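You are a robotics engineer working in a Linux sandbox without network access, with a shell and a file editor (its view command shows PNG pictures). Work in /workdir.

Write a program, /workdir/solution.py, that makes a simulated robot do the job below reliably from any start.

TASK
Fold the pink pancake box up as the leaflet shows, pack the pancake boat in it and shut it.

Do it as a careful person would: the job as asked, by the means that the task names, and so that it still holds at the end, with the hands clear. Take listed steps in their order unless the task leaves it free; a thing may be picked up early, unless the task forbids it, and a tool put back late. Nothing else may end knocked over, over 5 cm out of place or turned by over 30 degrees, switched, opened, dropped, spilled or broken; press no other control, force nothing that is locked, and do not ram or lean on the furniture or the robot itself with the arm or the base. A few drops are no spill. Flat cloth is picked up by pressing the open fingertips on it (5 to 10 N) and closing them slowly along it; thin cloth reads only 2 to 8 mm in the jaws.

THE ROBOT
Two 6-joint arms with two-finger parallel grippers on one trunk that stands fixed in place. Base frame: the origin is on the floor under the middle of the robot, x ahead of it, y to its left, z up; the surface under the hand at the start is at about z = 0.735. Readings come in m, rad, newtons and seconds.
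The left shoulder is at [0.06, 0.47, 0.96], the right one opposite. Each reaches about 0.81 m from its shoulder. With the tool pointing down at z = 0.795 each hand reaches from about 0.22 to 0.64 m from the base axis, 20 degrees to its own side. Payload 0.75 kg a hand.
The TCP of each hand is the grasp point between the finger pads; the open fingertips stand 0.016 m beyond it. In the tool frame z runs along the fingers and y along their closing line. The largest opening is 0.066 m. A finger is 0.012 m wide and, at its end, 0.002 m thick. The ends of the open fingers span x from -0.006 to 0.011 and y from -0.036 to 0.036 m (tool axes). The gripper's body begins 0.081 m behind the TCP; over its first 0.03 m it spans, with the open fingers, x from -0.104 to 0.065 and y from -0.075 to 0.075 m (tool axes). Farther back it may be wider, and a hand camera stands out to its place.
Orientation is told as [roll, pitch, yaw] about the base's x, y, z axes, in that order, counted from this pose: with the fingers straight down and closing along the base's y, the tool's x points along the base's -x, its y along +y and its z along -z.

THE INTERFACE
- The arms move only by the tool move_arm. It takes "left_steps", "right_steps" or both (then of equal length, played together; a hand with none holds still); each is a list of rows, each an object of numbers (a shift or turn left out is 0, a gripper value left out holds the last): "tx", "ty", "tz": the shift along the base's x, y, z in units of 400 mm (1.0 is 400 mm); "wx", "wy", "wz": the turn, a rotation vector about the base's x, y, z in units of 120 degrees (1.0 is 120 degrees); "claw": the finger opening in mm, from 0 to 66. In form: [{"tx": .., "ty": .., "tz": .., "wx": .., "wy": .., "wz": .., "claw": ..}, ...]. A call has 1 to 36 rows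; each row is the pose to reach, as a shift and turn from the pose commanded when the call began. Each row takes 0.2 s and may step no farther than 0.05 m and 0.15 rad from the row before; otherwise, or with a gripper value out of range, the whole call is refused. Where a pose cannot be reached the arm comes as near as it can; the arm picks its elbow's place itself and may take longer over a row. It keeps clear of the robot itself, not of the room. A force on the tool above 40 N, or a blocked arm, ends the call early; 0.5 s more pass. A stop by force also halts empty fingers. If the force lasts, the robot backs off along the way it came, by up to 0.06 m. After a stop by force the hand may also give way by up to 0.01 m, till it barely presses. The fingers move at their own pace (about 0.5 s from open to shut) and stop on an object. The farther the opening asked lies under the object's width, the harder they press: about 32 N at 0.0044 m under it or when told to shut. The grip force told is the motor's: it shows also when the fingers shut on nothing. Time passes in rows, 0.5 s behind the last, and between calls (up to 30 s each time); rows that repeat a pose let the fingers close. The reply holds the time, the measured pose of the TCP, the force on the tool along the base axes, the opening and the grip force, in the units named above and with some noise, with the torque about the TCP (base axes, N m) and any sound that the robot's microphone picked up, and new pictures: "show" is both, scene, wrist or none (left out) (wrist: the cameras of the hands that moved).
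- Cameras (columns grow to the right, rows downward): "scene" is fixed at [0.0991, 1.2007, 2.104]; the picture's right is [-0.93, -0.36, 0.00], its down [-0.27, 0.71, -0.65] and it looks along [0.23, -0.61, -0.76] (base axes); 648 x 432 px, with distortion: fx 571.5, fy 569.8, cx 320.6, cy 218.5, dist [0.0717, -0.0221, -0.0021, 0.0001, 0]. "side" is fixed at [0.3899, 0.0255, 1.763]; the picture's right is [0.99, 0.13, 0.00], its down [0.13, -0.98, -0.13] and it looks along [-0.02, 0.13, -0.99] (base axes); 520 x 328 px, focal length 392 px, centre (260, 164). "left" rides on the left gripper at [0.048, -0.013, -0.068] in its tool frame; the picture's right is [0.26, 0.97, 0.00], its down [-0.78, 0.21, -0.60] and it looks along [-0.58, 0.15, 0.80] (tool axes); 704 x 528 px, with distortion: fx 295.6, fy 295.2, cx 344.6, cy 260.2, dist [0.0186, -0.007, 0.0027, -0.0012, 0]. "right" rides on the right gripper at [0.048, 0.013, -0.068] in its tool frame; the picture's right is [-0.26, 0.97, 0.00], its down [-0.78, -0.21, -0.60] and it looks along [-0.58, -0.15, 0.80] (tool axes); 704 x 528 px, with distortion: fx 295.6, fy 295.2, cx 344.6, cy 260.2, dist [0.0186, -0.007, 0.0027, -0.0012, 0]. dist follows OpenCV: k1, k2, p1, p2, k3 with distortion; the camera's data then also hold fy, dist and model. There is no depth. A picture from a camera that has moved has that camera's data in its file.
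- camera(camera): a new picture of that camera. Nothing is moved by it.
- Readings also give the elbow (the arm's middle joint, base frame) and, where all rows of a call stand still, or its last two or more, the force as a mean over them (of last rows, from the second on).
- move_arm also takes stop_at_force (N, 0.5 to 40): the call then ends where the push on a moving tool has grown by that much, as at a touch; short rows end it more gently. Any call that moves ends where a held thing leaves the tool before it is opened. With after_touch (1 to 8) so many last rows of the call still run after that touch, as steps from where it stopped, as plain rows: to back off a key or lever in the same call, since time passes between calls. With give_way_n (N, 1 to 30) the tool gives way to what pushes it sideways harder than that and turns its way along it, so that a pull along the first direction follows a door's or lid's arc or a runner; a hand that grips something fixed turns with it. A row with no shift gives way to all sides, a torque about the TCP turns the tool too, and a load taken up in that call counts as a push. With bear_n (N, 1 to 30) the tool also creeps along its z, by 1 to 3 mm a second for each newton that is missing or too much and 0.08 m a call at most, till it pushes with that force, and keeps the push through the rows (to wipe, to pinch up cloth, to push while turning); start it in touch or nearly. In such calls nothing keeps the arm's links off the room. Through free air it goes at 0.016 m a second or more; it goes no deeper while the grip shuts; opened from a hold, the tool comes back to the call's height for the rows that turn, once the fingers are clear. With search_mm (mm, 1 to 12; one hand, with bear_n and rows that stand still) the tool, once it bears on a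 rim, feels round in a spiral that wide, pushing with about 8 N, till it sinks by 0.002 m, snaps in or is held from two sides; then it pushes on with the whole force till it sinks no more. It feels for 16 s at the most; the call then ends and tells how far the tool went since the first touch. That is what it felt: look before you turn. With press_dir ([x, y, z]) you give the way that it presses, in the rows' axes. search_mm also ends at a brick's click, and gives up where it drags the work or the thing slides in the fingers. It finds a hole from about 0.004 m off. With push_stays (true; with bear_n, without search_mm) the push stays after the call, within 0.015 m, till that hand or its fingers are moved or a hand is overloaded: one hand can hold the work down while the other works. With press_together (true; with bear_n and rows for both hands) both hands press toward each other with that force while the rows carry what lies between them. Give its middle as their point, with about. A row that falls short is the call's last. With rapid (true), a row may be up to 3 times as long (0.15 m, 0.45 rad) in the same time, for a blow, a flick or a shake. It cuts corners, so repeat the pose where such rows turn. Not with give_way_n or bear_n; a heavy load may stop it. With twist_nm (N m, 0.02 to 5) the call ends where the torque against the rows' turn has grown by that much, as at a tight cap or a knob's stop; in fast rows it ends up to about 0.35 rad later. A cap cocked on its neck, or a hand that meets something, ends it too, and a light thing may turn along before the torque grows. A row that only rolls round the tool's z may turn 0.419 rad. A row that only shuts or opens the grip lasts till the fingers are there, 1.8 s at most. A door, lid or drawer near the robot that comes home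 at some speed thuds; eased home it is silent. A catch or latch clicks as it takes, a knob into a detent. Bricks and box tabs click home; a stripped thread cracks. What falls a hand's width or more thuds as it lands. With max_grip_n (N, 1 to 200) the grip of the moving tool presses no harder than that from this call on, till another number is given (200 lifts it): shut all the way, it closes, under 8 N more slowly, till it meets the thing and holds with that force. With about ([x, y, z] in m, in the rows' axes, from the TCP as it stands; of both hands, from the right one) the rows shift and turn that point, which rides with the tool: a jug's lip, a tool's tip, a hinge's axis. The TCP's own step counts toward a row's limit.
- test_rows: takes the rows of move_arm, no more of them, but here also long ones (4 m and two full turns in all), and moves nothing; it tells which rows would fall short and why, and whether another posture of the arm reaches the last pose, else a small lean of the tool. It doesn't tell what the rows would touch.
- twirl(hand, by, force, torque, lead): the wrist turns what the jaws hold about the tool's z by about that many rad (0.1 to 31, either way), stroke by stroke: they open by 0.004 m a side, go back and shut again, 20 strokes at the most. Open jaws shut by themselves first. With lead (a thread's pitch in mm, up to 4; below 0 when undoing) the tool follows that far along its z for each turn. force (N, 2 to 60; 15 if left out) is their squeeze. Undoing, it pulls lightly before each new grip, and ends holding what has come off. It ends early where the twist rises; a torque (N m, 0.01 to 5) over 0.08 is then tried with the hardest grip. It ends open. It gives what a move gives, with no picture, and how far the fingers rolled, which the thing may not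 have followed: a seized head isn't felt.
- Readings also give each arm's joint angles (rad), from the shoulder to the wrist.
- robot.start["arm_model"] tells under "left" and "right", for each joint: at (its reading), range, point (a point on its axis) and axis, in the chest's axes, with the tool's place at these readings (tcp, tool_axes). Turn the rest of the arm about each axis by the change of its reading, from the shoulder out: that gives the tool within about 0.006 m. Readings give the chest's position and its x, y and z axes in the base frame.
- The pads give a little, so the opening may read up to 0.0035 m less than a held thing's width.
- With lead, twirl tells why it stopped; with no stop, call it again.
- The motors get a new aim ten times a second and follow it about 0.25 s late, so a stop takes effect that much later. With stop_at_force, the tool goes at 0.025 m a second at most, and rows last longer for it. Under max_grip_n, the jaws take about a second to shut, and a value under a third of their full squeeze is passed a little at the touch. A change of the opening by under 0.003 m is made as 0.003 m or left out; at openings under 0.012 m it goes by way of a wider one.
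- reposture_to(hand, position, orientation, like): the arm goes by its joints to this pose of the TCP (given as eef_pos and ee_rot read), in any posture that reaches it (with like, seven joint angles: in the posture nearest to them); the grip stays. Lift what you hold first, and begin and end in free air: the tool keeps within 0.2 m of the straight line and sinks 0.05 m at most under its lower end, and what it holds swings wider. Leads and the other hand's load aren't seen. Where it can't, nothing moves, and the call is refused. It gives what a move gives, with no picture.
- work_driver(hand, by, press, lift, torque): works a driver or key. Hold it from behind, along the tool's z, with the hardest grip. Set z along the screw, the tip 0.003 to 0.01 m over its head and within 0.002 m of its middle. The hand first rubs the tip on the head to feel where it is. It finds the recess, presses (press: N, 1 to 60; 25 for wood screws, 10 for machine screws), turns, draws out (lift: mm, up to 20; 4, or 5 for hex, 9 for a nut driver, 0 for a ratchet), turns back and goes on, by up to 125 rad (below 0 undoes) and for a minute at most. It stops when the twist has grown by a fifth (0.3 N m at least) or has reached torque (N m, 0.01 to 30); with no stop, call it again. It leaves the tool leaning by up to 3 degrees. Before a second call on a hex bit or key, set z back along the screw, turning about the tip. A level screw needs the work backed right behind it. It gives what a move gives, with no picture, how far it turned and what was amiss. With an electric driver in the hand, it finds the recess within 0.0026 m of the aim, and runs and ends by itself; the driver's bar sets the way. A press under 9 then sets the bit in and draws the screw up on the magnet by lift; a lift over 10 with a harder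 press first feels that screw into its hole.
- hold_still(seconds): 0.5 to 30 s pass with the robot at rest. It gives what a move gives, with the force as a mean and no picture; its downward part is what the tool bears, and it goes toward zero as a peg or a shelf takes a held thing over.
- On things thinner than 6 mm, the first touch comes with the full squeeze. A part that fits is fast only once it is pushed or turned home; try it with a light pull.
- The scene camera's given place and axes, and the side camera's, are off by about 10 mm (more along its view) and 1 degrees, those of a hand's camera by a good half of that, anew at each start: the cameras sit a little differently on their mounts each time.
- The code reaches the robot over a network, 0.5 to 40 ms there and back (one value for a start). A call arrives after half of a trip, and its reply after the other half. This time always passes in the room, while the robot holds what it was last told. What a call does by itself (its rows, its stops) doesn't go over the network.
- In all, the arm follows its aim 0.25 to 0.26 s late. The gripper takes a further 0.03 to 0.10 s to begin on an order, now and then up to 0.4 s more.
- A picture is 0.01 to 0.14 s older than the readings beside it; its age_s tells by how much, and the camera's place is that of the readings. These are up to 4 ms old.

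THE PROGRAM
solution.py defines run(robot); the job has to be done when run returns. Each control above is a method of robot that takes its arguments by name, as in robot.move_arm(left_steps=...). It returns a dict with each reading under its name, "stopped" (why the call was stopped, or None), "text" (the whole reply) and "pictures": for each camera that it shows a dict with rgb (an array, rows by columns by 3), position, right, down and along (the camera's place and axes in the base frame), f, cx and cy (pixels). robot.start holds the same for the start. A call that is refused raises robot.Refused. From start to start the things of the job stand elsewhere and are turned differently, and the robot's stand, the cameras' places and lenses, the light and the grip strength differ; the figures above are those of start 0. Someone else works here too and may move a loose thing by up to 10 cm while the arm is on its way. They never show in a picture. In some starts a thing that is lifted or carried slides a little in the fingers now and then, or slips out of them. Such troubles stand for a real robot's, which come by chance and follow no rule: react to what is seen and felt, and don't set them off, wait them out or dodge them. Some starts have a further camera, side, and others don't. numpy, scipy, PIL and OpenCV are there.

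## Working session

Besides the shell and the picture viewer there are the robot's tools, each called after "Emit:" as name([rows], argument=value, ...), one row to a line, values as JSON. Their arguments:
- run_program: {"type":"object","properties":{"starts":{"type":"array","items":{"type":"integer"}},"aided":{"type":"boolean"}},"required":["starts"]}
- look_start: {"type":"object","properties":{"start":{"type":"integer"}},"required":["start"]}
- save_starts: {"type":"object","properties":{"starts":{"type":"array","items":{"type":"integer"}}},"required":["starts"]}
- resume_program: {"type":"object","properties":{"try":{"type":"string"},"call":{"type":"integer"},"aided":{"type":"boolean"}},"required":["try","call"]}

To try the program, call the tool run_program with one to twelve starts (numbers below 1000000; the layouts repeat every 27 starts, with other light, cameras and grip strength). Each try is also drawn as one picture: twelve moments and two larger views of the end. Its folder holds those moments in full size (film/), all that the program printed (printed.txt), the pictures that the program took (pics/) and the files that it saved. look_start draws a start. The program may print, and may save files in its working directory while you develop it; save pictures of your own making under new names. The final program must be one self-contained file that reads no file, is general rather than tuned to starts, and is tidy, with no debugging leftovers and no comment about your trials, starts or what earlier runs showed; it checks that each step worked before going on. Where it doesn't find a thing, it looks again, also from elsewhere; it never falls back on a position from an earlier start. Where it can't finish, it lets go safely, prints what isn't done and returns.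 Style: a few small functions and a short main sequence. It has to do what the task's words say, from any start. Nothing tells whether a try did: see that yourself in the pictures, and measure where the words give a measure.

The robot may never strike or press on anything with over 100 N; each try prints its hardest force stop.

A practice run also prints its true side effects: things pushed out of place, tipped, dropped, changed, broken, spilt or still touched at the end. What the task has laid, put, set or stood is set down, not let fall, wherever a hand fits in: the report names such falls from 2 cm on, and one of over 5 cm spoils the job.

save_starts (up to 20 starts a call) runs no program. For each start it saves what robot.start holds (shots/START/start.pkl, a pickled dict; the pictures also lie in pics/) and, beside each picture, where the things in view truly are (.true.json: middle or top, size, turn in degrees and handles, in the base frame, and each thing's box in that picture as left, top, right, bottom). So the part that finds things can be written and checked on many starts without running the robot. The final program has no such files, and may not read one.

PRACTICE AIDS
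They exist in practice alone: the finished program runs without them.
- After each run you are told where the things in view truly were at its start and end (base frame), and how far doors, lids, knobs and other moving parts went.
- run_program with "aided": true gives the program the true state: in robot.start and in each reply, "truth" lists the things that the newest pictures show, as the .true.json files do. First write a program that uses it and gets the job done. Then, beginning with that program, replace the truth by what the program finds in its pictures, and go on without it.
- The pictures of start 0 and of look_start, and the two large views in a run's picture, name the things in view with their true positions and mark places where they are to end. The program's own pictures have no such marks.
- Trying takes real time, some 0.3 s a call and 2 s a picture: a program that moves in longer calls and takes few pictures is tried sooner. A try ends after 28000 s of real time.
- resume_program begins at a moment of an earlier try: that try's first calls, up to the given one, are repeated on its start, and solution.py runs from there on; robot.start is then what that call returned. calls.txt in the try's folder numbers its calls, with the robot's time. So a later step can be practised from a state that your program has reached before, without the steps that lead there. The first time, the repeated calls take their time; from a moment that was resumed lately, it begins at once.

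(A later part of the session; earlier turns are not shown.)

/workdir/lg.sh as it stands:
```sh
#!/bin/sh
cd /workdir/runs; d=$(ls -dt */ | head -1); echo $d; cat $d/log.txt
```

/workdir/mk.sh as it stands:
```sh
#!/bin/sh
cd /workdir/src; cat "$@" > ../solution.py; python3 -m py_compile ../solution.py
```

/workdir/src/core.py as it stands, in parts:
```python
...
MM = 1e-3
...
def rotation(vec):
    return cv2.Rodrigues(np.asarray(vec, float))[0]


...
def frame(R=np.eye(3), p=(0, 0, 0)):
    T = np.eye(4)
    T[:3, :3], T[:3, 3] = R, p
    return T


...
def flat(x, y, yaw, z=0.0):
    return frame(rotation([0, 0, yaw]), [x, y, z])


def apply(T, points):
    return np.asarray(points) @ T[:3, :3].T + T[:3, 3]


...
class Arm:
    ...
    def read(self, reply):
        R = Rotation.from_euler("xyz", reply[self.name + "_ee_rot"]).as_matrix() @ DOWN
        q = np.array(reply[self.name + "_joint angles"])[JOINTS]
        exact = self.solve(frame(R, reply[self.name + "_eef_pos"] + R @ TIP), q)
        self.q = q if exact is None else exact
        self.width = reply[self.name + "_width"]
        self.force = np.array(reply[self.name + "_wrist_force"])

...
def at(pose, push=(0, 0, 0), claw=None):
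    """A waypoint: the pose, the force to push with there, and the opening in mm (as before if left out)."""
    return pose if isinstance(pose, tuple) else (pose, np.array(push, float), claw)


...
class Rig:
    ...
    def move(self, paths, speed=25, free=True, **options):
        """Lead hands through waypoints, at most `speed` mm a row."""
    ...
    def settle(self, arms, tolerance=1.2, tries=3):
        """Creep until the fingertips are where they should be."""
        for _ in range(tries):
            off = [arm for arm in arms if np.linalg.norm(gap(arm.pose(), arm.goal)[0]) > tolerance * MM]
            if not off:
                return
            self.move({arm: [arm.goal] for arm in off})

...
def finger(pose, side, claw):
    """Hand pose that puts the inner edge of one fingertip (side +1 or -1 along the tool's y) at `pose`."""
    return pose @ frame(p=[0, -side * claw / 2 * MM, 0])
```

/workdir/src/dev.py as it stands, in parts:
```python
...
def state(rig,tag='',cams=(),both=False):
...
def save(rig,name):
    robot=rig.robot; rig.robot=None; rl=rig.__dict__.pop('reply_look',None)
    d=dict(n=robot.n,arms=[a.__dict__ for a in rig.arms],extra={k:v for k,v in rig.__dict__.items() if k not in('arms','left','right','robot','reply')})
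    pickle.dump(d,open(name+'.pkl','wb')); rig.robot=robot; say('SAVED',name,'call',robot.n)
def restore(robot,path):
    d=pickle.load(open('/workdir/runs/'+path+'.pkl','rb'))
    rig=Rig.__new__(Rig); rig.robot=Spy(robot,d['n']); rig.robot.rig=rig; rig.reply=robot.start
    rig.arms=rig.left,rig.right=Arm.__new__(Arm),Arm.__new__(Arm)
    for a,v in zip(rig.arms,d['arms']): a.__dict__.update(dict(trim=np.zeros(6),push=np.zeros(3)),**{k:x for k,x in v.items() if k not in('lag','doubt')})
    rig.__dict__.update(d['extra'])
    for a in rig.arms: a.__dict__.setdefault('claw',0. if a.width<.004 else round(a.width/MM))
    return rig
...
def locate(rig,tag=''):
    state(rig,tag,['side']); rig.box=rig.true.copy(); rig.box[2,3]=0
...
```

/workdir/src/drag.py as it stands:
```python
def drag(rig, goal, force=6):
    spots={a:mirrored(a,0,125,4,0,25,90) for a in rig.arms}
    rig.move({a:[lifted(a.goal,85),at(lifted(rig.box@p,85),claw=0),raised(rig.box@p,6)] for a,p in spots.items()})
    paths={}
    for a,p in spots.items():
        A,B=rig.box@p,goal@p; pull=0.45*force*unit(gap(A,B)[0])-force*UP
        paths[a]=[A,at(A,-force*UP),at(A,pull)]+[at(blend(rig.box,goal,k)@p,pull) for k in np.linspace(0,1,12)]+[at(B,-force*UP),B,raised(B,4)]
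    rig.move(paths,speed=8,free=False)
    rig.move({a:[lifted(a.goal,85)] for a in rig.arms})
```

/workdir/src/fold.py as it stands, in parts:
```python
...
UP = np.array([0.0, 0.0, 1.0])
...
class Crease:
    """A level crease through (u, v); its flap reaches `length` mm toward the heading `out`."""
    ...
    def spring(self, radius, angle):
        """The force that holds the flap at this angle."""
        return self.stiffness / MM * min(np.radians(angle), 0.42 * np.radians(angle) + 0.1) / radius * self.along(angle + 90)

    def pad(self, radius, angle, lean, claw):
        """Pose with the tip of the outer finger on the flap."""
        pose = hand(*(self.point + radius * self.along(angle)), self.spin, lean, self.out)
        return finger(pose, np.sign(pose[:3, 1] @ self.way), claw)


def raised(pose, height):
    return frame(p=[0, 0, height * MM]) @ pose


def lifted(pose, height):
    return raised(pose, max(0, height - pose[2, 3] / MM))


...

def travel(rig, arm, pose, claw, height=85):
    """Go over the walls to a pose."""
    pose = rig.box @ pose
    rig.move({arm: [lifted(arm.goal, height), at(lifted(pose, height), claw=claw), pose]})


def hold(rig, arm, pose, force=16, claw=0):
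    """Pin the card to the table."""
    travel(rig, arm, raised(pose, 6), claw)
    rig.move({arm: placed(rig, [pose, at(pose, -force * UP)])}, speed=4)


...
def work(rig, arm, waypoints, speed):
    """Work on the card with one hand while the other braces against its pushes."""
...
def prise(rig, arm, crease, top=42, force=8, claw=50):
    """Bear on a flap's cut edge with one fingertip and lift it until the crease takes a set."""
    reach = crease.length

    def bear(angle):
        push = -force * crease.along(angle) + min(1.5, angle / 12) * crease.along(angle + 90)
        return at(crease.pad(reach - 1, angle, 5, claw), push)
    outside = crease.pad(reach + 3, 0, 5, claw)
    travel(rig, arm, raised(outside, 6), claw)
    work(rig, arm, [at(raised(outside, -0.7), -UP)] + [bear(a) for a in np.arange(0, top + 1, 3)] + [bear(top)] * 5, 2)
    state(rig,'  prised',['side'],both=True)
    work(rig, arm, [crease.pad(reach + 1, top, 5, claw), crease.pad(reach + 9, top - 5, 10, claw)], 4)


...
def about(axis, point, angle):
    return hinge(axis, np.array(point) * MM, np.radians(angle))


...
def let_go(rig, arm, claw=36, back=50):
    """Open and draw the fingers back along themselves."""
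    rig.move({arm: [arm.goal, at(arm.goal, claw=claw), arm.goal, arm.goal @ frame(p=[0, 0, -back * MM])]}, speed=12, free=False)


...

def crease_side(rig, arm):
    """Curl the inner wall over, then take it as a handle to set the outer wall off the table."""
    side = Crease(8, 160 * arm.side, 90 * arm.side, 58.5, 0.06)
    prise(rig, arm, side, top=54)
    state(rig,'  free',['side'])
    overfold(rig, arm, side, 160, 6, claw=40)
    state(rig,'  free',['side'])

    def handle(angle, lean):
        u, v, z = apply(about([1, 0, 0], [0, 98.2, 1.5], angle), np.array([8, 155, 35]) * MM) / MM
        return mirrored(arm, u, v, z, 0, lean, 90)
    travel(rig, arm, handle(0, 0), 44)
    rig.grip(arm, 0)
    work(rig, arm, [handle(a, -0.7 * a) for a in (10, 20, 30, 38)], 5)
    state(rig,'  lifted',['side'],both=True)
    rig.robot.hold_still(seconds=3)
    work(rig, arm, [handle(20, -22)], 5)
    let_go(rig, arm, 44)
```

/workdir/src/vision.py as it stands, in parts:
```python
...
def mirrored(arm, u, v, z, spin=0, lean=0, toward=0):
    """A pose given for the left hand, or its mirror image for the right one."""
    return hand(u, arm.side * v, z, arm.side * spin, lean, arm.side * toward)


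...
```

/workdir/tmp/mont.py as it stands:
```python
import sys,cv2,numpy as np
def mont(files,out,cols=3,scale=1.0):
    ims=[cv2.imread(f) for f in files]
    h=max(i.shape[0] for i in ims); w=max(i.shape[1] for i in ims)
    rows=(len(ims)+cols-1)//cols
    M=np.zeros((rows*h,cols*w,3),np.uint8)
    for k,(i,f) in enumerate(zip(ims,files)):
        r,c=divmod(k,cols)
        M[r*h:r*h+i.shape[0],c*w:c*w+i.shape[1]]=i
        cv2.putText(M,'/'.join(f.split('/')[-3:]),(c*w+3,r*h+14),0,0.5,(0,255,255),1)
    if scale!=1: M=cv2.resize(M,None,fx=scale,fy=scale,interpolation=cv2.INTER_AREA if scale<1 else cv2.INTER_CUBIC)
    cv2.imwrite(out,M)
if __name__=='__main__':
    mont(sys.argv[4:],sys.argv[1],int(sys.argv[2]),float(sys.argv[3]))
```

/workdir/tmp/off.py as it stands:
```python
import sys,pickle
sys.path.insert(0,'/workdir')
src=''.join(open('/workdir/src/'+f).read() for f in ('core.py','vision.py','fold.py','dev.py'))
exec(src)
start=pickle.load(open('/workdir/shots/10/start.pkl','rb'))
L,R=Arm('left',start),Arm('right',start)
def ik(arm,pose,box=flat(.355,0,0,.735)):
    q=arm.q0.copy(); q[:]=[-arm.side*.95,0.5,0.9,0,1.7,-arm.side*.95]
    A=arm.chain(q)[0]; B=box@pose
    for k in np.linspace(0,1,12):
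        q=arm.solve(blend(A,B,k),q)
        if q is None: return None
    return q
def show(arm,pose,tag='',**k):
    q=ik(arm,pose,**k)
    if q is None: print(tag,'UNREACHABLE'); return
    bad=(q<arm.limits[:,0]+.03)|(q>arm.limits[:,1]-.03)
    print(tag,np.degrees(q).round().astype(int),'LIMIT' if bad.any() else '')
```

```bash
cd /workdir; python3 - <<'E'
import re
s=open('src/fold.py').read()
old=s[s.index('def travel('):s.index('def hold(')]
new='''def spin_of(arm, pose):
    return (arm.side * np.degrees(np.arctan2(-pose[0, 1], pose[1, 1])) + 241) % 360 - 241


def travel(rig, arm, pose, claw, height=85):
    """Go over the walls to a pose, rolling the way that the wrist allows."""
    pose = rig.box @ pose
    A, B = lifted(arm.goal, height), lifted(pose, height)
    turn = arm.side * np.radians(spin_of(arm, B) - spin_of(arm, A))
    half = [frame(rotation(UP * turn / 2) @ A[:3, :3], (A[:3, 3] + B[:3, 3]) / 2)] if abs(turn) > 2 else []
    rig.move({arm: [A, *half, at(B, claw=claw), pose]})
    rig.settle([arm])


'''
s=s.replace(old,new)
s=s.replace("work(rig, arm, [at(raised(outside, -0.7), -UP)] +","work(rig, arm, [at(raised(outside, -1), -3 * UP), at(raised(crease.pad(reach - 1, 0, 5, claw), -1), -2 * UP - 3 * crease.way)] +")
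s=s[:s.index('def crease_side')]
s+='''def raise_back(rig, arm, rest=28):
    """Take the back wall by its ear, stand it up and bear down on it."""
    def grip(angle):
        return about([0, -1, 0], [59, 0, 1.5], angle - 90) @ mirrored(arm, 19, 95, 31.5, -180, 38, 180)
    travel(rig, arm, grip(rest), 36, 90)
    rig.grip(arm, 0)
    state(rig,'  pinched',['side'],both=True)
    work(rig, arm, [at(grip(a), -np.interp(a, [30, 60, 90], [4, 13, 17]) * UP) for a in np.linspace(rest, 90, 9)], 4)


def upright(arm, v, z, lean, claw):
    """Hand pose for the side flap with the inner fingertip at (v, z); the camera keeps off the lid."""
    pose = about([0, 1, 0], [-12, 0, z], -6) @ mirrored(arm, -12, v, z, -180, lean, 90)
    return at(finger(pose, arm.side, claw), claw=claw)


def lift_side(rig, arm):
    prise(rig, arm, Crease(-10, 160 * arm.side, 90 * arm.side, 58.5, 0.06, 180))
    state(rig,'  free',['side'])
    side = Crease(-10, 98.2 * arm.side, 90 * arm.side, 120, 0.13, 180)
    path = [at(side.pad(135, 8, 30, 50), claw=50), side.pad(128, 2, 30, 50), side.pad(110, 2, 30, 50)]
    work(rig, arm, path + [at(side.pad(np.interp(a, [0, 60], [110, 92]), a, 35, 50), side.spring(100, a)) for a in range(8, 65, 8)], 6)
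    state(rig,'  lifted',['side'],both=True)
    rig.robot.hold_still(seconds=3)
    work(rig, arm, [side.pad(95, 45, 35, 50), side.pad(100, 25, 35, 50), side.pad(150, 20, 35, 50)], 10)
    state(rig,'  free',['side'])


def roll_side(rig, arm):
    work(rig, arm, [upright(arm, 215, 66, 50, 66)], 15)
    rig.settle([arm])
    for part in ([(175, 66, 50, 66), (150, 78, 55, 66), (125, 90, 55, 66), (98, 95, 55, 66), (75, 97, 55, 66)],
                 [(58, 88, 50, 66), (50, 72, 38, 63.5), (48, 60, 26, 58)], [(52, 45, 12, 49), (60, 34, 3, 40)], [(74, 28, 0, 26)]):
        work(rig, arm, [upright(arm, *p) for p in part], 5)
        state(rig,'  rolled',['side'],both=True)
    work(rig, arm, [at(upright(arm, 95, 27, 0, 0)[0], claw=12)], 3)
    rig.grip(arm, 0)
    state(rig,'  squeezed %.1f'%(arm.width/MM),['side','scene'],both=True)
'''
open('src/fold.py','w').write(s)
E
cat > src/exp.py <<'E'
def run(robot):
    rig=restore(robot,'031_start10/ears'); L,R=rig.arms
    locate(rig)
    for a in (L,R): travel(rig,a,mirrored(a,0,190,100,-180,10,90),36,100)
    raise_back(rig,L); locate(rig,'raised')
    save(rig,'raised')
    lift_side(rig,R); locate(rig,'lifted')
    save(rig,'lifted')
    roll_side(rig,R)
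    let_go(rig,R,30); state(rig,'free',['side','scene'])
    save(rig,'right')
E
./mk.sh core.py vision.py fold.py dev.py drag.py exp.py
cat > tmp/t.py <<'E'
exec(open('/workdir/tmp/off.py').read())
B=flat(.363,0,0,.735)
for a in (28,60,90): show(L,about([0,-1,0],[59,0,1.5],a-90)@mirrored(L,19,95,31.5,-179,38,180),'ear%d'%a,box=B)
for p in [(215,66,50,66),(175,66,50,66),(98,95,55,66),(58,88,50,66),(48,60,26,58),(60,34,3,40),(95,27,0,0)]:
    P=upright(L,*p)[0]; 
    print(p,(apply(P,[[0,.033*p[3]/66,0],[0,-.033*p[3]/66,0]])/MM).round().tolist(), (apply(upright(R,*p)[0],[[0,.033*p[3]/66,0],[0,-.033*p[3]/66,0]])/MM).round().tolist())
    show(L,P,'',box=B)
E
python3 tmp/t.py
```

```text
ear28 [  40   63   38   15   98 -140] 
ear60 [  51   38   84   -8   52 -124] 
ear90 [ 64  37 104 -62  39 -66] 
(215, 66, 50, 66) [[-12.0, 215.0, 66.0], [-7.0, 257.0, 16.0]] [[-7.0, -257.0, 16.0], [-12.0, -215.0, 66.0]]
 [ 14  27 135  93  47 106] 
(175, 66, 50, 66) [[-12.0, 175.0, 66.0], [-7.0, 217.0, 16.0]] [[-7.0, -217.0, 16.0], [-12.0, -175.0, 66.0]]
 [ 21  28 132  99  44 108] 
(98, 95, 55, 66) [[-12.0, 98.0, 95.0], [-6.0, 136.0, 41.0]] [[-6.0, -136.0, 41.0], [-12.0, -98.0, 95.0]]
 [ 32  29 125 106  43 114] 
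(58, 88, 50, 66) [[-12.0, 58.0, 88.0], [-7.0, 100.0, 38.0]] [[-7.0, -100.0, 38.0], [-12.0, -58.0, 88.0]]
 [ 39  30 119 103  34 123] 
(48, 60, 26, 58) [[-12.0, 48.0, 60.0], [-9.0, 100.0, 35.0]] [[-9.0, -100.0, 35.0], [-12.0, -48.0, 60.0]]
 [ 48  29 108  34  23 198] LIMIT
(60, 34, 3, 40) [[-12.0, 60.0, 34.0], [-12.0, 100.0, 32.0]] [[-12.0, -100.0, 32.0], [-12.0, -60.0, 34.0]]
 [ 55  36  92  -4  46 238] LIMIT
(95, 27, 0, 0) [[-12.0, 95.0, 27.0], [-12.0, 95.0, 27.0]] [[-12.0, -95.0, 27.0], [-12.0, -95.0, 27.0]]
 [  55   37   93   -7   48 -121] 
```

```bash
cd /workdir; python3 - <<'E'
s=open('src/fold.py').read()
s=s.replace("pose = about([0, 1, 0], [-12, 0, z], -6) @ mirrored(arm, -12, v, z, -180, lean, 90)","pose = about([0, 1, 0], [-25, 0, z], -14) @ mirrored(arm, -25, v, z, 0, lean, 90)")
s=s.replace("58.5, 0.06, 180))","58.5, 0.06))").replace("120, 0.13, 180)","120, 0.13)")
open('src/fold.py','w').write(s)
s=open('src/exp.py').read()
s=s.replace("for a in (L,R): travel(rig,a,mirrored(a,0,190,100,-180,10,90),36,100)","for a,s in ((L,-180),(R,0)): travel(rig,a,mirrored(a,0,190,100,s,10,90),36,100)")
open('src/exp.py','w').write(s)
E
./mk.sh core.py vision.py fold.py dev.py drag.py exp.py
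cat > tmp/t.py <<'E'
exec(open('/workdir/tmp/off.py').read())
print(np.degrees(L.limits).round())
B=flat(.363,0,0,.735)
for p in [(215,66,50,66),(175,66,50,66),(98,95,55,66),(58,88,50,66),(50, 72, 38, 63.5),(48,60,26,58),(52, 45, 12, 49),(60,34,3,40),(95,27,0,0)]:
    P=upright(L,*p)[0]; 
    print(p,(apply(P,[[0,.033*p[3]/66,0],[0,-.033*p[3]/66,0],[-.104,0,-.105]])/MM).round().tolist(),end=' ')
    show(L,P,'',box=B)
E
python3 tmp/t.py
```

```text
[[-175.  175.]
 [-104.   70.]
 [   2.  178.]
 [-175.  175.]
 [-105.  126.]
 [-175.  175.]]
(215, 66, 50, 66) [[-25.0, 215.0, 66.0], [-37.0, 173.0, 115.0], [53.0, 274.0, 181.0]]  [ 25  16 139 103  41 -76] 
(175, 66, 50, 66) [[-25.0, 175.0, 66.0], [-37.0, 133.0, 115.0], [53.0, 234.0, 181.0]]  [ 32  18 135 109  37 -74] 
(98, 95, 55, 66) [[-25.0, 98.0, 95.0], [-38.0, 60.0, 147.0], [55.0, 165.0, 205.0]]  [ 41  19 126 112  35 -67] 
(58, 88, 50, 66) [[-25.0, 58.0, 88.0], [-37.0, 16.0, 137.0], [53.0, 117.0, 203.0]]  [ 48  22 118 107  25 -57] 
(50, 72, 38, 63.5) [[-25.0, 50.0, 72.0], [-34.0, -0.0, 110.0], [51.0, 90.0, 196.0]]  [ 53  25 111  65  14 -12] 
(48, 60, 26, 58) [[-25.0, 48.0, 60.0], [-31.0, -4.0, 85.0], [50.0, 68.0, 189.0]]  [ 57  29 102  10  20  45] 
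(52, 45, 12, 49) [[-25.0, 52.0, 45.0], [-27.0, 4.0, 55.0], [50.0, 50.0, 175.0]]  [ 60  35  93 -10  36  66] 
(60, 34, 3, 40) [[-25.0, 60.0, 34.0], [-26.0, 20.0, 36.0], [50.0, 46.0, 162.0]]  [ 61  39  87 -15  46  71] 
(95, 27, 0, 0) [[-25.0, 95.0, 27.0], [-25.0, 95.0, 27.0], [51.0, 95.0, 154.0]]  [ 59  34  98 -18  42  71] 
```

```bash
cd /workdir; sed -i 's/return at(finger(pose, arm.side, claw), claw=claw)/return at(finger(pose, -arm.side, claw), claw=claw)/' src/fold.py; ./mk.sh core.py vision.py fold.py dev.py drag.py exp.py; python3 tmp/t.py
```

```text
[[-175.  175.]
 [-104.   70.]
 [   2.  178.]
 [-175.  175.]
 [-105.  126.]
 [-175.  175.]]
(215, 66, 50, 66) [[-13.0, 257.0, 17.0], [-25.0, 215.0, 66.0], [66.0, 317.0, 132.0]]  [ 15  26 139 104  46 -90] 
(175, 66, 50, 66) [[-13.0, 217.0, 17.0], [-25.0, 175.0, 66.0], [66.0, 277.0, 132.0]]  [ 23  27 136 111  44 -88] 
(98, 95, 55, 66) [[-12.0, 136.0, 43.0], [-25.0, 98.0, 95.0], [68.0, 203.0, 152.0]]  [ 34  27 129 117  42 -81] 
(58, 88, 50, 66) [[-13.0, 100.0, 39.0], [-25.0, 58.0, 88.0], [66.0, 160.0, 154.0]]  [ 42  28 123 117  32 -75] 
(50, 72, 38, 63.5) [[-16.0, 100.0, 34.0], [-25.0, 50.0, 72.0], [61.0, 140.0, 158.0]]  [ 47  27 119  99  17 -51] 
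(48, 60, 26, 58) [[-19.0, 100.0, 35.0], [-25.0, 48.0, 60.0], [56.0, 120.0, 164.0]]  [ 52  27 113  27  13  24] 
(52, 45, 12, 49) [[-23.0, 100.0, 35.0], [-25.0, 52.0, 45.0], [52.0, 98.0, 165.0]]  [ 56  30 104 -10  29  63] 
(60, 34, 3, 40) [[-24.0, 100.0, 32.0], [-25.0, 60.0, 34.0], [51.0, 85.0, 160.0]]  [ 59  34  97 -16  40  70] 
(95, 27, 0, 0) [[-25.0, 95.0, 27.0], [-25.0, 95.0, 27.0], [51.0, 95.0, 154.0]]  [ 59  34  98 -18  42  71] 
```

Emit:
resume_program(try="031_start10", call=157, aided=true)

```text
start 10: the program ran to its end; ended at 374 s after 46 calls; force stops 0; side effects: pancake box left back ear is still touched; pancake box right inner is still touched; pancake box left front ear is still touched; picture: runs/032_start10/film.png
truly, at the start (base frame, m): pink pancake box middle [0.305, 0.002, 0.736], turned -92.0 degrees; pancake boat middle [0.484, -0.24, 0.753], turned 55.0 degrees; pink pancake box inside top [0.309, 0.001, 0.738], turned -92.0 degrees; pink pancake box left outer wall middle [0.309, 0.129, 0.736], turned to -0.0 degrees (shut 90.0, open 0.0); pink pancake box left back ear middle [0.395, 0.12, 0.736], turned to 0.0 degrees (shut 90.0, open 0.0); pink pancake box left wall top middle [0.31, 0.161, 0.736], turned to 0.0 degrees (shut 90.0, open 0.0); pink pancake box left inner wall middle [0.311, 0.193, 0.736], turned to 0.0 degrees (shut 90.0, open 0.0); pink pancake box right inner wall middle [0.3, -0.19, 0.736], turned to 0.0 degrees (shut 90.0, open 0.0); pink pancake box back wall middle [0.393, -0.001, 0.736], turned to -0.0 degrees (shut 90.0, open 0.0); pink pancake box left front ear middle [0.222, 0.125, 0.736], turned to -0.0 degrees (shut 90.0, open 0.0); pink pancake box right wall top middle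 [0.301, -0.158, 0.736], turned to 0.0 degrees (shut 90.0, open 0.0); pink pancake box left lid wing middle [0.484, 0.105, 0.736], turned to 0.0 degrees (shut 90.0, open 0.0); pink pancake box right outer wall middle [0.302, -0.126, 0.736], turned to -0.0 degrees (shut 90.0, open 0.0); pink pancake box front wall middle [0.218, 0.004, 0.736], turned to 0.0 degrees (shut 90.0, open 0.0); pink pancake box right back ear middle [0.389, -0.122, 0.736], turned to 0.0 degrees (shut 90.0, open 0.0); pink pancake box lid middle [0.48, -0.003, 0.736], turned to -0.0 degrees (shut 90.0, open 0.0)
truly, at the end (base frame, m): pink pancake box middle [0.358, 0.006, 0.736], turned -93.0 degrees; pancake boat middle [0.484, -0.24, 0.753], turned 55.0 degrees; pink pancake box inside top [0.362, 0.006, 0.738], turned -93.0 degrees; pink pancake box left back ear middle [0.396, 0.097, 0.764], turned to 94.2 degrees (shut 90.0, open 0.0); pink pancake box left front ear middle [0.327, 0.096, 0.766], turned to 104.8 degrees (shut 90.0, open 0.0); pink pancake box right inner wall middle [0.352, -0.098, 0.798], turned to 59.2 degrees (shut 90.0, open 0.0); pink pancake box left outer wall middle [0.366, 0.134, 0.737], turned to 0.2 degrees (shut 90.0, open 0.0); pink pancake box right front ear middle [0.318, -0.087, 0.766], turned to 87.9 degrees (shut 90.0, open 0.0); pink pancake box right wall top middle [0.351, -0.126, 0.786], turned to 49.6 degrees (shut 90.0, open 0.0); pink pancake box right outer wall middle [0.352, -0.109, 0.76], turned to 53.0 degrees (shut 90.0, open 0.0); pink pancake box left wall top middle [0.367, 0.166, 0.737], turned to 0.4 degrees (shut 90.0, open 0.0); pink pancake box right back ear middle [0.386, -0.091, 0.764], turned to 89.3 degrees (shut 90.0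, open 0.0); pink pancake box left lid wing middle [0.424, 0.111, 0.853], turned to 0.2 degrees (shut 90.0, open 0.0); pink pancake box right lid wing middle [0.412, -0.105, 0.853], turned to -1.2 degrees (shut 90.0, open 0.0); pink pancake box back wall middle [0.417, 0.003, 0.766], turned to 90.0 degrees (shut 90.0, open 0.0); pink pancake box left inner wall middle [0.369, 0.198, 0.737], turned to -0.0 degrees (shut 90.0, open 0.0)
truly, parts that move: pink pancake box left outer wall turns from 90 (shut) to 0 (open) degrees: -0 at the start, -0 to 0.2 on the way, 0.2 at the end; pink pancake box left back ear turns from 90 (shut) to 0 (open) degrees: 0 at the start, 0 to 94.2 on the way, 94.2 at the end; pink pancake box left wall top turns from 90 (shut) to 0 (open) degrees: 0 at the start, 0 to 0.4 on the way, 0.4 at the end; pink pancake box left inner wall turns from 90 (shut) to 0 (open) degrees: 0 at the start, 0 to 0 on the way, -0 at the end; pink pancake box right inner wall turns from 90 (shut) to 0 (open) degrees: 0 at the start, 0 to 110.7 on the way, 59.2 at the end; pink pancake box back wall turns from 90 (shut) to 0 (open) degrees: -0 at the start, -0 to 90 on the way, 90 at the end; pink pancake box left front ear turns from 90 (shut) to 0 (open) degrees: -0 at the start, -44.8 to 169.4 on the way, 104.8 at the end; pink pancake box right wall top turns from 90 (shut) to 0 (open) degrees: 0 at the start, 0 to 94.2 on the way, 49.6 at the end
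```

```bash
cd /workdir; ./lg.sh
```

```text
032_start10/
#158  box [58 0 0] -0.0 t0 LbE=90 LfE=101 RbE=98 RfE=101 bW=28 fW=82 | r tip [-10 -73 74] err [0 0 -1] F [3 5 -4]
#170   pinched box [58 0 1] 0.6 t0 LbE=90 LfE=101 RbE=98 RfE=101 bW=29 lid=-1 | l tip [125 95 53] err [1 0 2] F [14 -12 0] | r tip [59 -188 103] err [1 2 3] F [2 1 -3]
#172 raised box [58 2 1] 0.6 t0 LbE=92 LfE=102 Rlidwing=-1 bW=89 fW=84 lid=-1 | l tip [76 95 33] err [-1 0 1] F [4 -4 21]
SAVED raised call 172
#176   prised box [56 3 0] -0.6 t0 LbE=94 LfE=104 RWt=16 RbE=98 RfE=101 RiW=33 Rlidwing=-1 bW=89 | l tip [76 94 33] err [-1 0 1] F [3 4 21] | r tip [45 -170 41] err [-5 6 -1] F [0 -5 -3]
#178   free box [56 3 1] -0.6 t0 LbE=93 LfE=103 RWt=3 RbE=98 RfE=101 RiW=13 bW=89 fW=84 | l tip [76 95 33] err [-1 0 1] F [4 -4 21] | r tip [51 -188 45] err [1 0 -1] F [5 5 -3]
#180   lifted box [55 4 1] -0.6 t0 LbE=93 LfE=103 RWt=12 RbE=98 RfE=101 RiW=25 Rlidwing=-1 RoW=49 bW=89 | l tip [76 96 33] err [-1 1 1] F [4 -1 23] | r tip [50 -118 98] err [1 -1 0] F [-4 -5 3]
#183   free box [54 4 1] -1.1 t0 LbE=93 LfE=103 RWt=4 RiW=14 Rlidwing=-1 RoW=25 bW=89 fW=84 lid=-1 | l tip [76 96 33] err [-1 1 1] F [4 -4 22] | r tip [51 -217 66] err [1 0 -1] F [4 4 -5]
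#184 lifted box [54 4 1] -1.1 t0 LbE=93 LfE=103 RWt=4 RiW=14 Rlidwing=-1 RoW=25 bW=89 fW=84 lid=-1 | l tip [76 96 33] err [-1 1 1] F [4 -4 22] | r tip [51 -217 66] err [1 0 -1] F [4 4 -5]
SAVED lifted call 184
#190   rolled box [54 4 1] -1.1 t0 LbE=93 LfE=103 RWt=12 RbE=98 RfE=101 RiW=23 Rlidwing=-1 RoW=91 bW=89 | l tip [76 96 33] err [-2 1 1] F [2 -2 23] | r tip [34 -92 68] err [1 -2 -2] F [-4 -6 3]
#192   rolled box [54 4 0] -1.1 t0 LbE=93 LfE=104 RWt=61 RbE=98 RfE=101 RiW=32 Rlidwing=-1 RoW=91 bW=90 fW=85 | l tip [75 96 33] err [-2 1 1] F [3 -4 22] | r tip [33 -69 50] err [2 1 2] F [-3 -4 3]
#194   rolled box [54 4 0] -1.1 t0 LbE=93 LfE=104 RWt=88 RbE=97 RfE=93 RiW=45 RoW=90 bW=90 fW=85 | l tip [75 96 33] err [-2 1 1] F [3 -3 22] | r tip [29 -75 34] err [1 1 1] F [-2 -6 3]
#196   rolled box [54 6 0] -1.1 t0 LbE=94 LfE=104 RWt=94 RbE=92 RfE=90 RiW=60 RoW=89 bW=90 fW=85 | l tip [75 97 33] err [-2 2 1] F [3 -2 22] | r tip [28 -81 30] err [1 2 2] F [-2 -4 3]
#200   squeezed 8.5 box [53 6 0] -1.7 t0 LbE=94 LfE=105 RWt=69 RbE=90 RfE=90 RiW=111 RoW=90 bW=90 fW=85 | l tip [75 97 32] err [-2 2 1] F [2 -2 23] | r tip [28 -87 32] err [1 4 5] F [1 5 -2]
#203 free box [53 6 0] -1.7 t0 LbE=94 LfE=105 RWt=50 RbE=89 RfE=88 RiW=59 Rlidwing=-1 RoW=53 bW=90 | r tip [14 -91 74] err [-1 0 -1] F [3 6 -4]
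SAVED right call 203
```

```bash
cd /workdir; ls runs/032_start10/pics | tail -12; python3 tmp/mont.py tmp/a.png 2 1.0 runs/032_start10/pics/{200,203}_scene.png 2>&1 | tail -1; tail -22 runs/032_start10/calls.txt | cut -c1-220
```

```text
236_side.json
236_side.png
238_side.json
238_side.png
242_side.json
242_side.png
243_scene.json
243_scene.png
245_side.json
245_side.png
246_scene.json
246_scene.png
AttributeError: 'NoneType' object has no attribute 'shape'
182 351.0 s move_arm
183 351.0 s camera
184 351.1 s camera
185 352.8 s move_arm
186 353.5 s move_arm
187 354.2 s move_arm
188 355.0 s move_arm
189 361.7 s move_arm
190 361.8 s camera
191 364.7 s move_arm
192 364.7 s camera
193 366.9 s move_arm
194 366.9 s camera
195 367.8 s move_arm
196 367.8 s camera
197 369.5 s move_arm
198 370.6 s move_arm
199 370.6 s camera
200 370.6 s camera
201 373.6 s move_arm
202 373.6 s camera
203 373.6 s camera
```

```bash
cd /workdir; python3 tmp/mont.py tmp/a.png 2 1.0 runs/032_start10/pics/{243,246}_scene.png
```

```text
(no output)
```

View /workdir/tmp/a.png

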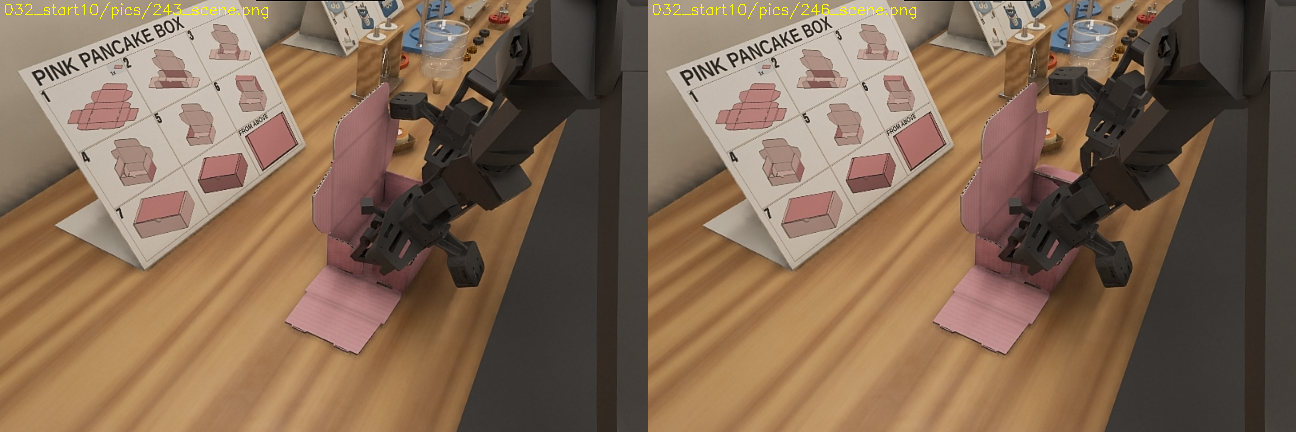

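```bash
cd /workdir; python3 - <<'E'
s=open('src/fold.py').read()
s=s[:s.index('def roll_side')]
s+='''def roll_side(rig, arm):
    work(rig, arm, [upright(arm, 215, 66, 50, 66)], 15)
    rig.settle([arm])
    for part in ([(175, 66, 50, 66), (150, 78, 55, 66), (125, 90, 55, 66), (98, 95, 55, 66), (75, 97, 55, 66),
                 (58, 88, 50, 66), (50, 72, 38, 63.5), (48, 60, 26, 58), (54, 48, 12, 47), (63, 38, 3, 37), (74, 30, 0, 26)],[(82,23,0,18)],[(86,19,0,14)]):
        work(rig, arm, [upright(arm, *p) for p in part], 5)
        state(rig,'  rolled',['side'],both=True)
    work(rig, arm, [at(upright(arm, 95, 15, 0, 0)[0], -4 * UP, 0)], 2)
    rig.grip(arm, 0)
    state(rig,'  squeezed %.1f'%(arm.width/MM),['side'],both=True)
    for f in (10,18):
        work(rig, arm, [at(upright(arm, 95, 15, 0, 0)[0], -f * UP, 0)], 2)
        state(rig,'  pressed %.1f'%(arm.width/MM),['side'],both=True)
'''
open('src/fold.py','w').write(s)
E
cat > src/exp.py <<'E'
def run(robot):
    rig=restore(robot,'032_start10/lifted'); L,R=rig.arms
    roll_side(rig,R)
    let_go(rig,R,30); state(rig,'free',['side','scene'])
    save(rig,'right')
E
./mk.sh core.py vision.py fold.py dev.py drag.py exp.py
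```

```text
(no output)
```

Emit:
resume_program(try="032_start10", call=184, aided=true)

```text
start 10: the program ran to its end; ended at 378 s after 23 calls; force stops 1, the hardest at 45 N; side effects: pancake box left back ear is still touched; pancake box right inner is still touched; picture: runs/033_start10/film.png
truly, at the start (base frame, m): pink pancake box middle [0.305, 0.002, 0.736], turned -92.0 degrees; pancake boat middle [0.484, -0.24, 0.753], turned 55.0 degrees; pink pancake box inside top [0.309, 0.001, 0.738], turned -92.0 degrees; pink pancake box left outer wall middle [0.309, 0.129, 0.736], turned to -0.0 degrees (shut 90.0, open 0.0); pink pancake box left back ear middle [0.395, 0.12, 0.736], turned to 0.0 degrees (shut 90.0, open 0.0); pink pancake box left wall top middle [0.31, 0.161, 0.736], turned to 0.0 degrees (shut 90.0, open 0.0); pink pancake box left inner wall middle [0.311, 0.193, 0.736], turned to 0.0 degrees (shut 90.0, open 0.0); pink pancake box right inner wall middle [0.3, -0.19, 0.736], turned to 0.0 degrees (shut 90.0, open 0.0); pink pancake box back wall middle [0.393, -0.001, 0.736], turned to -0.0 degrees (shut 90.0, open 0.0); pink pancake box left front ear middle [0.222, 0.125, 0.736], turned to -0.0 degrees (shut 90.0, open 0.0); pink pancake box right wall top middle [0.301, -0.158, 0.736], turned to 0.0 degrees (shut 90.0, open 0.0); pink pancake box left lid wing middle [0.484, 0.105, 0.736], turned to 0.0 degrees (shut 90.0, open 0.0); pink pancake box right outer wall middle [0.302, -0.126, 0.736], turned to -0.0 degrees (shut 90.0, open 0.0); pink pancake box front wall middle [0.218, 0.004, 0.736], turned to 0.0 degrees (shut 90.0, open 0.0); pink pancake box right back ear middle [0.389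, -0.122, 0.736], turned to 0.0 degrees (shut 90.0, open 0.0); pink pancake box lid middle [0.48, -0.003, 0.736], turned to -0.0 degrees (shut 90.0, open 0.0)
truly, at the end (base frame, m): pink pancake box middle [0.357, 0.004, 0.737], turned -94.0 degrees; pancake boat middle [0.484, -0.24, 0.753], turned 55.0 degrees; pink pancake box inside top [0.361, 0.004, 0.739], turned -94.0 degrees; pink pancake box left back ear middle [0.396, 0.095, 0.765], turned to 94.0 degrees (shut 90.0, open 0.0); pink pancake box right inner wall middle [0.351, -0.089, 0.803], turned to 46.9 degrees (shut 90.0, open 0.0); pink pancake box left front ear middle [0.327, 0.097, 0.766], turned to 100.6 degrees (shut 90.0, open 0.0); pink pancake box right wall top middle [0.349, -0.118, 0.793], turned to 54.6 degrees (shut 90.0, open 0.0); pink pancake box left outer wall middle [0.365, 0.132, 0.737], turned to 0.9 degrees (shut 90.0, open 0.0); pink pancake box right front ear middle [0.315, -0.088, 0.768], turned to 88.5 degrees (shut 90.0, open 0.0); pink pancake box right outer wall middle [0.35, -0.107, 0.764], turned to 62.6 degrees (shut 90.0, open 0.0); pink pancake box left wall top middle [0.367, 0.164, 0.737], turned to 0.4 degrees (shut 90.0, open 0.0); pink pancake box right back ear middle [0.384, -0.093, 0.766], turned to 89.4 degrees (shut 90.0, open 0.0); pink pancake box left lid wing middle [0.425, 0.109, 0.853], turned to 0.2 degrees (shut 90.0, open 0.0); pink pancake box right lid wing middle [0.412, -0.107, 0.855], turned to -1.2 degrees (shut 90.0, open 0.0); pink pancake box back wall middle [0.416, 0.001, 0.766], turned to 89.2 degrees (shut 90.0, open 0.0); pink pancake box left inner wall middle [0.37, 0.196, 0.737], turned to -0.0 degrees (shut 90.0, open 0.0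)
truly, parts that move: pink pancake box left outer wall turns from 90 (shut) to 0 (open) degrees: -0 at the start, -0 to 0.9 on the way, 0.9 at the end; pink pancake box left back ear turns from 90 (shut) to 0 (open) degrees: 0 at the start, 0 to 94 on the way, 94 at the end; pink pancake box left wall top turns from 90 (shut) to 0 (open) degrees: 0 at the start, 0 to 0.4 on the way, 0.4 at the end; pink pancake box left inner wall turns from 90 (shut) to 0 (open) degrees: 0 at the start, 0 to 0 on the way, -0 at the end; pink pancake box right inner wall turns from 90 (shut) to 0 (open) degrees: 0 at the start, 0 to 80.9 on the way, 46.9 at the end; pink pancake box back wall turns from 90 (shut) to 0 (open) degrees: -0 at the start, -0 to 89.6 on the way, 89.2 at the end; pink pancake box left front ear turns from 90 (shut) to 0 (open) degrees: -0 at the start, -0 to 103.9 on the way, 100.6 at the end; pink pancake box right wall top turns from 90 (shut) to 0 (open) degrees: 0 at the start, 0 to 92.1 on the way, 54.6 at the end
```

```bash
cd /workdir; ./lg.sh
```

```text
033_start10/
#191   rolled box [54 4 0] -1.1 t0 LbE=93 LfE=104 RWt=92 RbE=94 RfE=93 RiW=61 RoW=90 bW=90 fW=85 | l tip [75 96 32] err [-2 1 1] F [3 -2 23] | r tip [31 -82 32] err [3 1 2] F [-2 -6 4]
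#193   rolled box [53 5 0] -1.1 t0 LbE=93 LfE=104 RWt=92 RbE=93 RfE=92 RiW=69 RoW=90 bW=90 fW=85 | l tip [75 96 32] err [-2 2 1] F [3 -3 22] | r tip [31 -84 30] err [4 3 7] F [0 1 12]
#195   rolled box [53 5 0] -1.1 t0 LbE=93 LfE=104 RWt=91 RbE=93 RfE=92 RiW=71 RoW=90 bW=90 fW=85 | l tip [75 97 32] err [-2 2 1] F [4 -3 21] | r tip [31 -84 30] err [4 5 11] F [-1 0 19]
#198   squeezed 18.0 box [53 5 0] -1.1 t0 LbE=93 LfE=104 RWt=87 RbE=93 RfE=92 RiW=76 RoW=90 bW=90 fW=85 | l tip [75 97 32] err [-2 2 1] F [4 -4 22] | r tip [31 -84 30] err [4 7 15] F [-4 -4 32]
#200   pressed 17.7 box [53 5 0] -1.1 t0 LbE=93 LfE=104 RWt=86 RbE=93 RfE=92 RiW=76 RoW=90 bW=90 fW=85 | l tip [75 97 32] err [-2 2 1] F [4 -3 22] | r tip [31 -84 30] err [4 7 15] F [-6 -8 38]
STOPPED stopped in row 2 (right hand): the force on the tool passed its limit at 45 N (the readings are from after the stop); the commanded pose is now the measured one []
#204   pressed 17.5 box [54 5 1] -1.1 t0 LbE=94 LfE=103 RWt=84 RbE=93 RfE=92 RiW=81 RoW=90 bW=90 fW=85 | l tip [75 97 33] err [0 0 0] F [0 0 0] | r tip [31 -84 30] err [0 0 0] F [-3 -4 3]
#207 free box [52 4 1] -2.3 t0 LbE=94 LfE=101 LoW=1 RWt=55 RbE=89 RfE=88 RiW=47 Rlidwing=-1 RoW=63 bW=89 | r tip [17 -86 76] err [0 -1 -2] F [3 4 -4]
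SAVED right call 207
```

```bash
cd /workdir; cat > src/exp.py <<'E'
def run(robot):
    rig=restore(robot,'032_start10/lifted'); L,R=rig.arms; arm=R
    work(rig, arm, [upright(arm, 215, 66, 50, 66)], 15)
    rig.settle([arm])
    work(rig, arm, [upright(arm, *p) for p in [(175, 66, 50, 66), (150, 78, 55, 66), (125, 90, 55, 66), (98, 95, 55, 66), (75, 97, 55, 66),
                 (58, 88, 50, 66), (50, 72, 38, 63.5), (48, 60, 26, 58), (54, 48, 12, 47), (63, 38, 3, 37), (72, 32, 0, 28)]], 5)
    state(rig,'  rolled',['side'],both=True); save(rig,'rolled')
    for p in [(78,31,0,22),(84,31,0,16),(88,31,0,12)]:
        work(rig, arm, [upright(arm, *p)]*2, 5)
        state(rig,'  rolled %.1f'%(arm.width/MM),['side'])
    rig.grip(arm, 0)
    state(rig,'  squeezed %.1f'%(arm.width/MM),['side'])
    for f in (5,10,16,22,28):
        work(rig, arm, [at(upright(arm, 94, 31, 0, 0)[0], -f * UP, 0)], 2)
        state(rig,'  pressed %.1f'%(arm.width/MM),['side'])
    let_go(rig,R,30); state(rig,'free',['side','scene'])
    save(rig,'right')
E
./mk.sh core.py vision.py fold.py dev.py drag.py exp.py
```

```text
(no output)
```

Emit:
resume_program(try="032_start10", call=184, aided=true)

```text
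start 10: the program ran to its end; ended at 381 s after 30 calls; force stops 1, the hardest at 45 N; side effects: pancake box left back ear is still touched; pancake box right inner is still touched; picture: runs/034_start10/film.png
truly, at the start (base frame, m): pink pancake box middle [0.305, 0.002, 0.736], turned -92.0 degrees; pancake boat middle [0.484, -0.24, 0.753], turned 55.0 degrees; pink pancake box inside top [0.309, 0.001, 0.738], turned -92.0 degrees; pink pancake box left outer wall middle [0.309, 0.129, 0.736], turned to -0.0 degrees (shut 90.0, open 0.0); pink pancake box left back ear middle [0.395, 0.12, 0.736], turned to 0.0 degrees (shut 90.0, open 0.0); pink pancake box left wall top middle [0.31, 0.161, 0.736], turned to 0.0 degrees (shut 90.0, open 0.0); pink pancake box left inner wall middle [0.311, 0.193, 0.736], turned to 0.0 degrees (shut 90.0, open 0.0); pink pancake box right inner wall middle [0.3, -0.19, 0.736], turned to 0.0 degrees (shut 90.0, open 0.0); pink pancake box back wall middle [0.393, -0.001, 0.736], turned to -0.0 degrees (shut 90.0, open 0.0); pink pancake box left front ear middle [0.222, 0.125, 0.736], turned to -0.0 degrees (shut 90.0, open 0.0); pink pancake box right wall top middle [0.301, -0.158, 0.736], turned to 0.0 degrees (shut 90.0, open 0.0); pink pancake box left lid wing middle [0.484, 0.105, 0.736], turned to 0.0 degrees (shut 90.0, open 0.0); pink pancake box right outer wall middle [0.302, -0.126, 0.736], turned to -0.0 degrees (shut 90.0, open 0.0); pink pancake box front wall middle [0.218, 0.004, 0.736], turned to 0.0 degrees (shut 90.0, open 0.0); pink pancake box right back ear middle [0.389, -0.122, 0.736], turned to 0.0 degrees (shut 90.0, open 0.0); pink pancake box lid middle [0.48, -0.003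, 0.736], turned to -0.0 degrees (shut 90.0, open 0.0)
truly, at the end (base frame, m): pink pancake box middle [0.356, 0.004, 0.737], turned -94.0 degrees; pancake boat middle [0.484, -0.24, 0.753], turned 55.0 degrees; pink pancake box inside top [0.36, 0.004, 0.739], turned -94.0 degrees; pink pancake box left back ear middle [0.396, 0.095, 0.765], turned to 94.1 degrees (shut 90.0, open 0.0); pink pancake box right inner wall middle [0.349, -0.097, 0.803], turned to 50.3 degrees (shut 90.0, open 0.0); pink pancake box left front ear middle [0.327, 0.097, 0.766], turned to 100.6 degrees (shut 90.0, open 0.0); pink pancake box left outer wall middle [0.365, 0.131, 0.737], turned to 0.9 degrees (shut 90.0, open 0.0); pink pancake box right front ear middle [0.314, -0.089, 0.768], turned to 88.6 degrees (shut 90.0, open 0.0); pink pancake box right wall top middle [0.347, -0.125, 0.79], turned to 53.2 degrees (shut 90.0, open 0.0); pink pancake box right outer wall middle [0.348, -0.11, 0.762], turned to 55.6 degrees (shut 90.0, open 0.0); pink pancake box left wall top middle [0.367, 0.164, 0.737], turned to 0.4 degrees (shut 90.0, open 0.0); pink pancake box right back ear middle [0.383, -0.093, 0.766], turned to 89.4 degrees (shut 90.0, open 0.0); pink pancake box left lid wing middle [0.425, 0.109, 0.853], turned to 0.2 degrees (shut 90.0, open 0.0); pink pancake box right lid wing middle [0.41, -0.107, 0.855], turned to -1.2 degrees (shut 90.0, open 0.0); pink pancake box back wall middle [0.415, 0.0, 0.767], turned to 89.4 degrees (shut 90.0, open 0.0); pink pancake box left inner wall middle [0.369, 0.195, 0.737], turned to -0.0 degrees (shut 90.0, open 0.0)
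truly, parts that move: pink pancake box left outer wall turns from 90 (shut) to 0 (open) degrees: -0 at the start, -0 to 0.9 on the way, 0.9 at the end; pink pancake box left back ear turns from 90 (shut) to 0 (open) degrees: 0 at the start, 0 to 94.1 on the way, 94.1 at the end; pink pancake box left wall top turns from 90 (shut) to 0 (open) degrees: 0 at the start, 0 to 0.4 on the way, 0.4 at the end; pink pancake box left inner wall turns from 90 (shut) to 0 (open) degrees: 0 at the start, 0 to 0 on the way, -0 at the end; pink pancake box right inner wall turns from 90 (shut) to 0 (open) degrees: 0 at the start, 0 to 90.9 on the way, 50.3 at the end; pink pancake box back wall turns from 90 (shut) to 0 (open) degrees: -0 at the start, -0 to 89.8 on the way, 89.4 at the end; pink pancake box left front ear turns from 90 (shut) to 0 (open) degrees: -0 at the start, -0 to 104.4 on the way, 100.6 at the end; pink pancake box right wall top turns from 90 (shut) to 0 (open) degrees: 0 at the start, 0 to 93.2 on the way, 53.2 at the end
```

```bash
cd /workdir; ./lg.sh
```

```text
034_start10/
#191   rolled box [54 4 0] -1.1 t0 LbE=93 LfE=104 RWt=92 RbE=96 RfE=93 RiW=56 Rlidwing=-1 RoW=90 bW=90 fW=85 | l tip [75 96 32] err [-2 1 1] F [3 -2 22] | r tip [31 -81 35] err [4 1 3] F [-2 -6 4]
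SAVED rolled call 191
#193   rolled 22.2 box [54 5 0] -1.1 t0 LbE=94 LfE=104 RWt=91 RbE=90 RfE=89 RiW=65 RoW=89 bW=90 fW=85 | l tip [75 96 32] err [-2 1 1] F [3 -2 23] | r tip [29 -83 33] err [2 2 2] F [5 8 0]
#195   rolled 17.7 box [53 5 0] -1.1 t0 LbE=94 LfE=104 RWt=93 RbE=90 RfE=89 RiW=69 RoW=89 bW=90 fW=85 | l tip [75 96 32] err [-2 1 1] F [3 -2 23] | r tip [29 -85 34] err [2 3 3] F [6 10 -1]
#197   rolled 16.8 box [53 5 1] -1.7 t0 LbE=94 LfE=104 RWt=90 RbE=90 RfE=89 RiW=73 RoW=89 bW=90 fW=85 | l tip [75 96 32] err [-2 1 1] F [2 -2 23] | r tip [28 -85 35] err [1 5 4] F [5 9 0]
#199   squeezed 16.0 box [53 5 1] -1.7 t0 LbE=94 LfE=104 RWt=88 RbE=90 RfE=89 RiW=76 RoW=89 bW=90 fW=85 | r tip [28 -85 35] err [1 5 4] F [4 8 0]
#201   pressed 15.5 box [53 5 0] -1.7 t0 LbE=94 LfE=104 RWt=86 RbE=90 RfE=89 RiW=80 Rlidwing=-1 RoW=89 bW=90 fW=85 | l tip [75 96 32] err [-2 1 1] F [5 -3 21] | r tip [28 -86 34] err [1 4 3] F [2 5 12]
#203   pressed 15.5 box [53 5 0] -1.7 t0 LbE=93 LfE=104 RWt=85 RbE=90 RfE=89 RiW=80 Rlidwing=-1 RoW=89 bW=90 fW=85 | l tip [75 96 32] err [-2 1 1] F [5 -4 20] | r tip [28 -86 34] err [1 4 3] F [1 2 16]
#205   pressed 15.2 box [53 5 0] -1.7 t0 LbE=93 LfE=104 RWt=85 RbE=90 RfE=89 RiW=81 Rlidwing=-1 RoW=89 bW=90 fW=85 | l tip [75 96 32] err [-2 1 1] F [4 -4 21] | r tip [28 -86 34] err [1 4 3] F [1 1 22]
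#207   pressed 15.2 box [53 5 0] -1.7 t0 LbE=93 LfE=104 RWt=85 RbE=90 RfE=89 RiW=81 Rlidwing=-1 RoW=89 bW=90 fW=85 | l tip [75 96 32] err [-2 1 1] F [5 -3 20] | r tip [28 -86 34] err [1 4 3] F [1 0 30]
STOPPED stopped in row 2 (right hand): the force on the tool passed its limit at 45 N (the readings are from after the stop); the commanded pose is now the measured one []
#211   pressed 14.7 box [53 5 0] -1.7 t0 LbE=94 LfE=104 RWt=77 RbE=90 RfE=90 RiW=91 Rlidwing=-1 RoW=90 bW=90 fW=85 | l tip [75 96 33] err [0 0 0] F [-1 0 1] | r tip [28 -86 34] err [0 0 0] F [-3 -4 2]
#214 free box [51 4 1] -2.3 t0 LbE=94 LfE=101 LoW=1 RWt=53 RbE=89 RfE=89 RiW=50 Rlidwing=-1 RoW=56 bW=89 fW=85 | r tip [15 -89 80] err [-1 -2 -3] F [2 3 -3]
SAVED right call 214
```

```bash
cd /workdir; cat > src/exp.py <<'E'
def run(robot):
    rig=restore(robot,'034_start10/rolled'); L,R=rig.arms; arm=R
    work(rig, arm, [upright(arm, *p) for p in [(66, 27, 0, 34), (68, 20, 0, 32), (71, 14, 0, 29)]], 4)
    state(rig,'  rolled %.1f'%(arm.width/MM),['side']); save(rig,'rolled')
    work(rig, arm, [upright(arm, 82, 14, 0, 18),upright(arm, 88, 14, 0, 12)], 3)
    state(rig,'  rolled %.1f'%(arm.width/MM),['side'])
    rig.grip(arm, 0)
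    state(rig,'  squeezed %.1f'%(arm.width/MM),['side'])
    for f in (6,12):
        work(rig, arm, [at(upright(arm, 94, 14, 0, 0)[0], -f * UP, 0)], 2)
        state(rig,'  pressed %.1f'%(arm.width/MM),['side'])
    work(rig, arm, [at(upright(arm, 94, 14, 0, 0)[0], -3 * UP, 0)], 2)
    for f in (16,8):
        rig.grip(arm, 0, max_grip_n=f)
        state(rig,'  light %.1f %.1f'%(arm.width/MM,rig.reply['right_gripper_force']),['side'])
    rig.grip(arm, 14, max_grip_n=200)
    state(rig,'  open %.1f'%(arm.width/MM),['side'])
    let_go(rig,R,30); state(rig,'free',['side','scene'])
    save(rig,'right')
E
./mk.sh core.py vision.py fold.py dev.py drag.py exp.py
```

```text
(no output)
```

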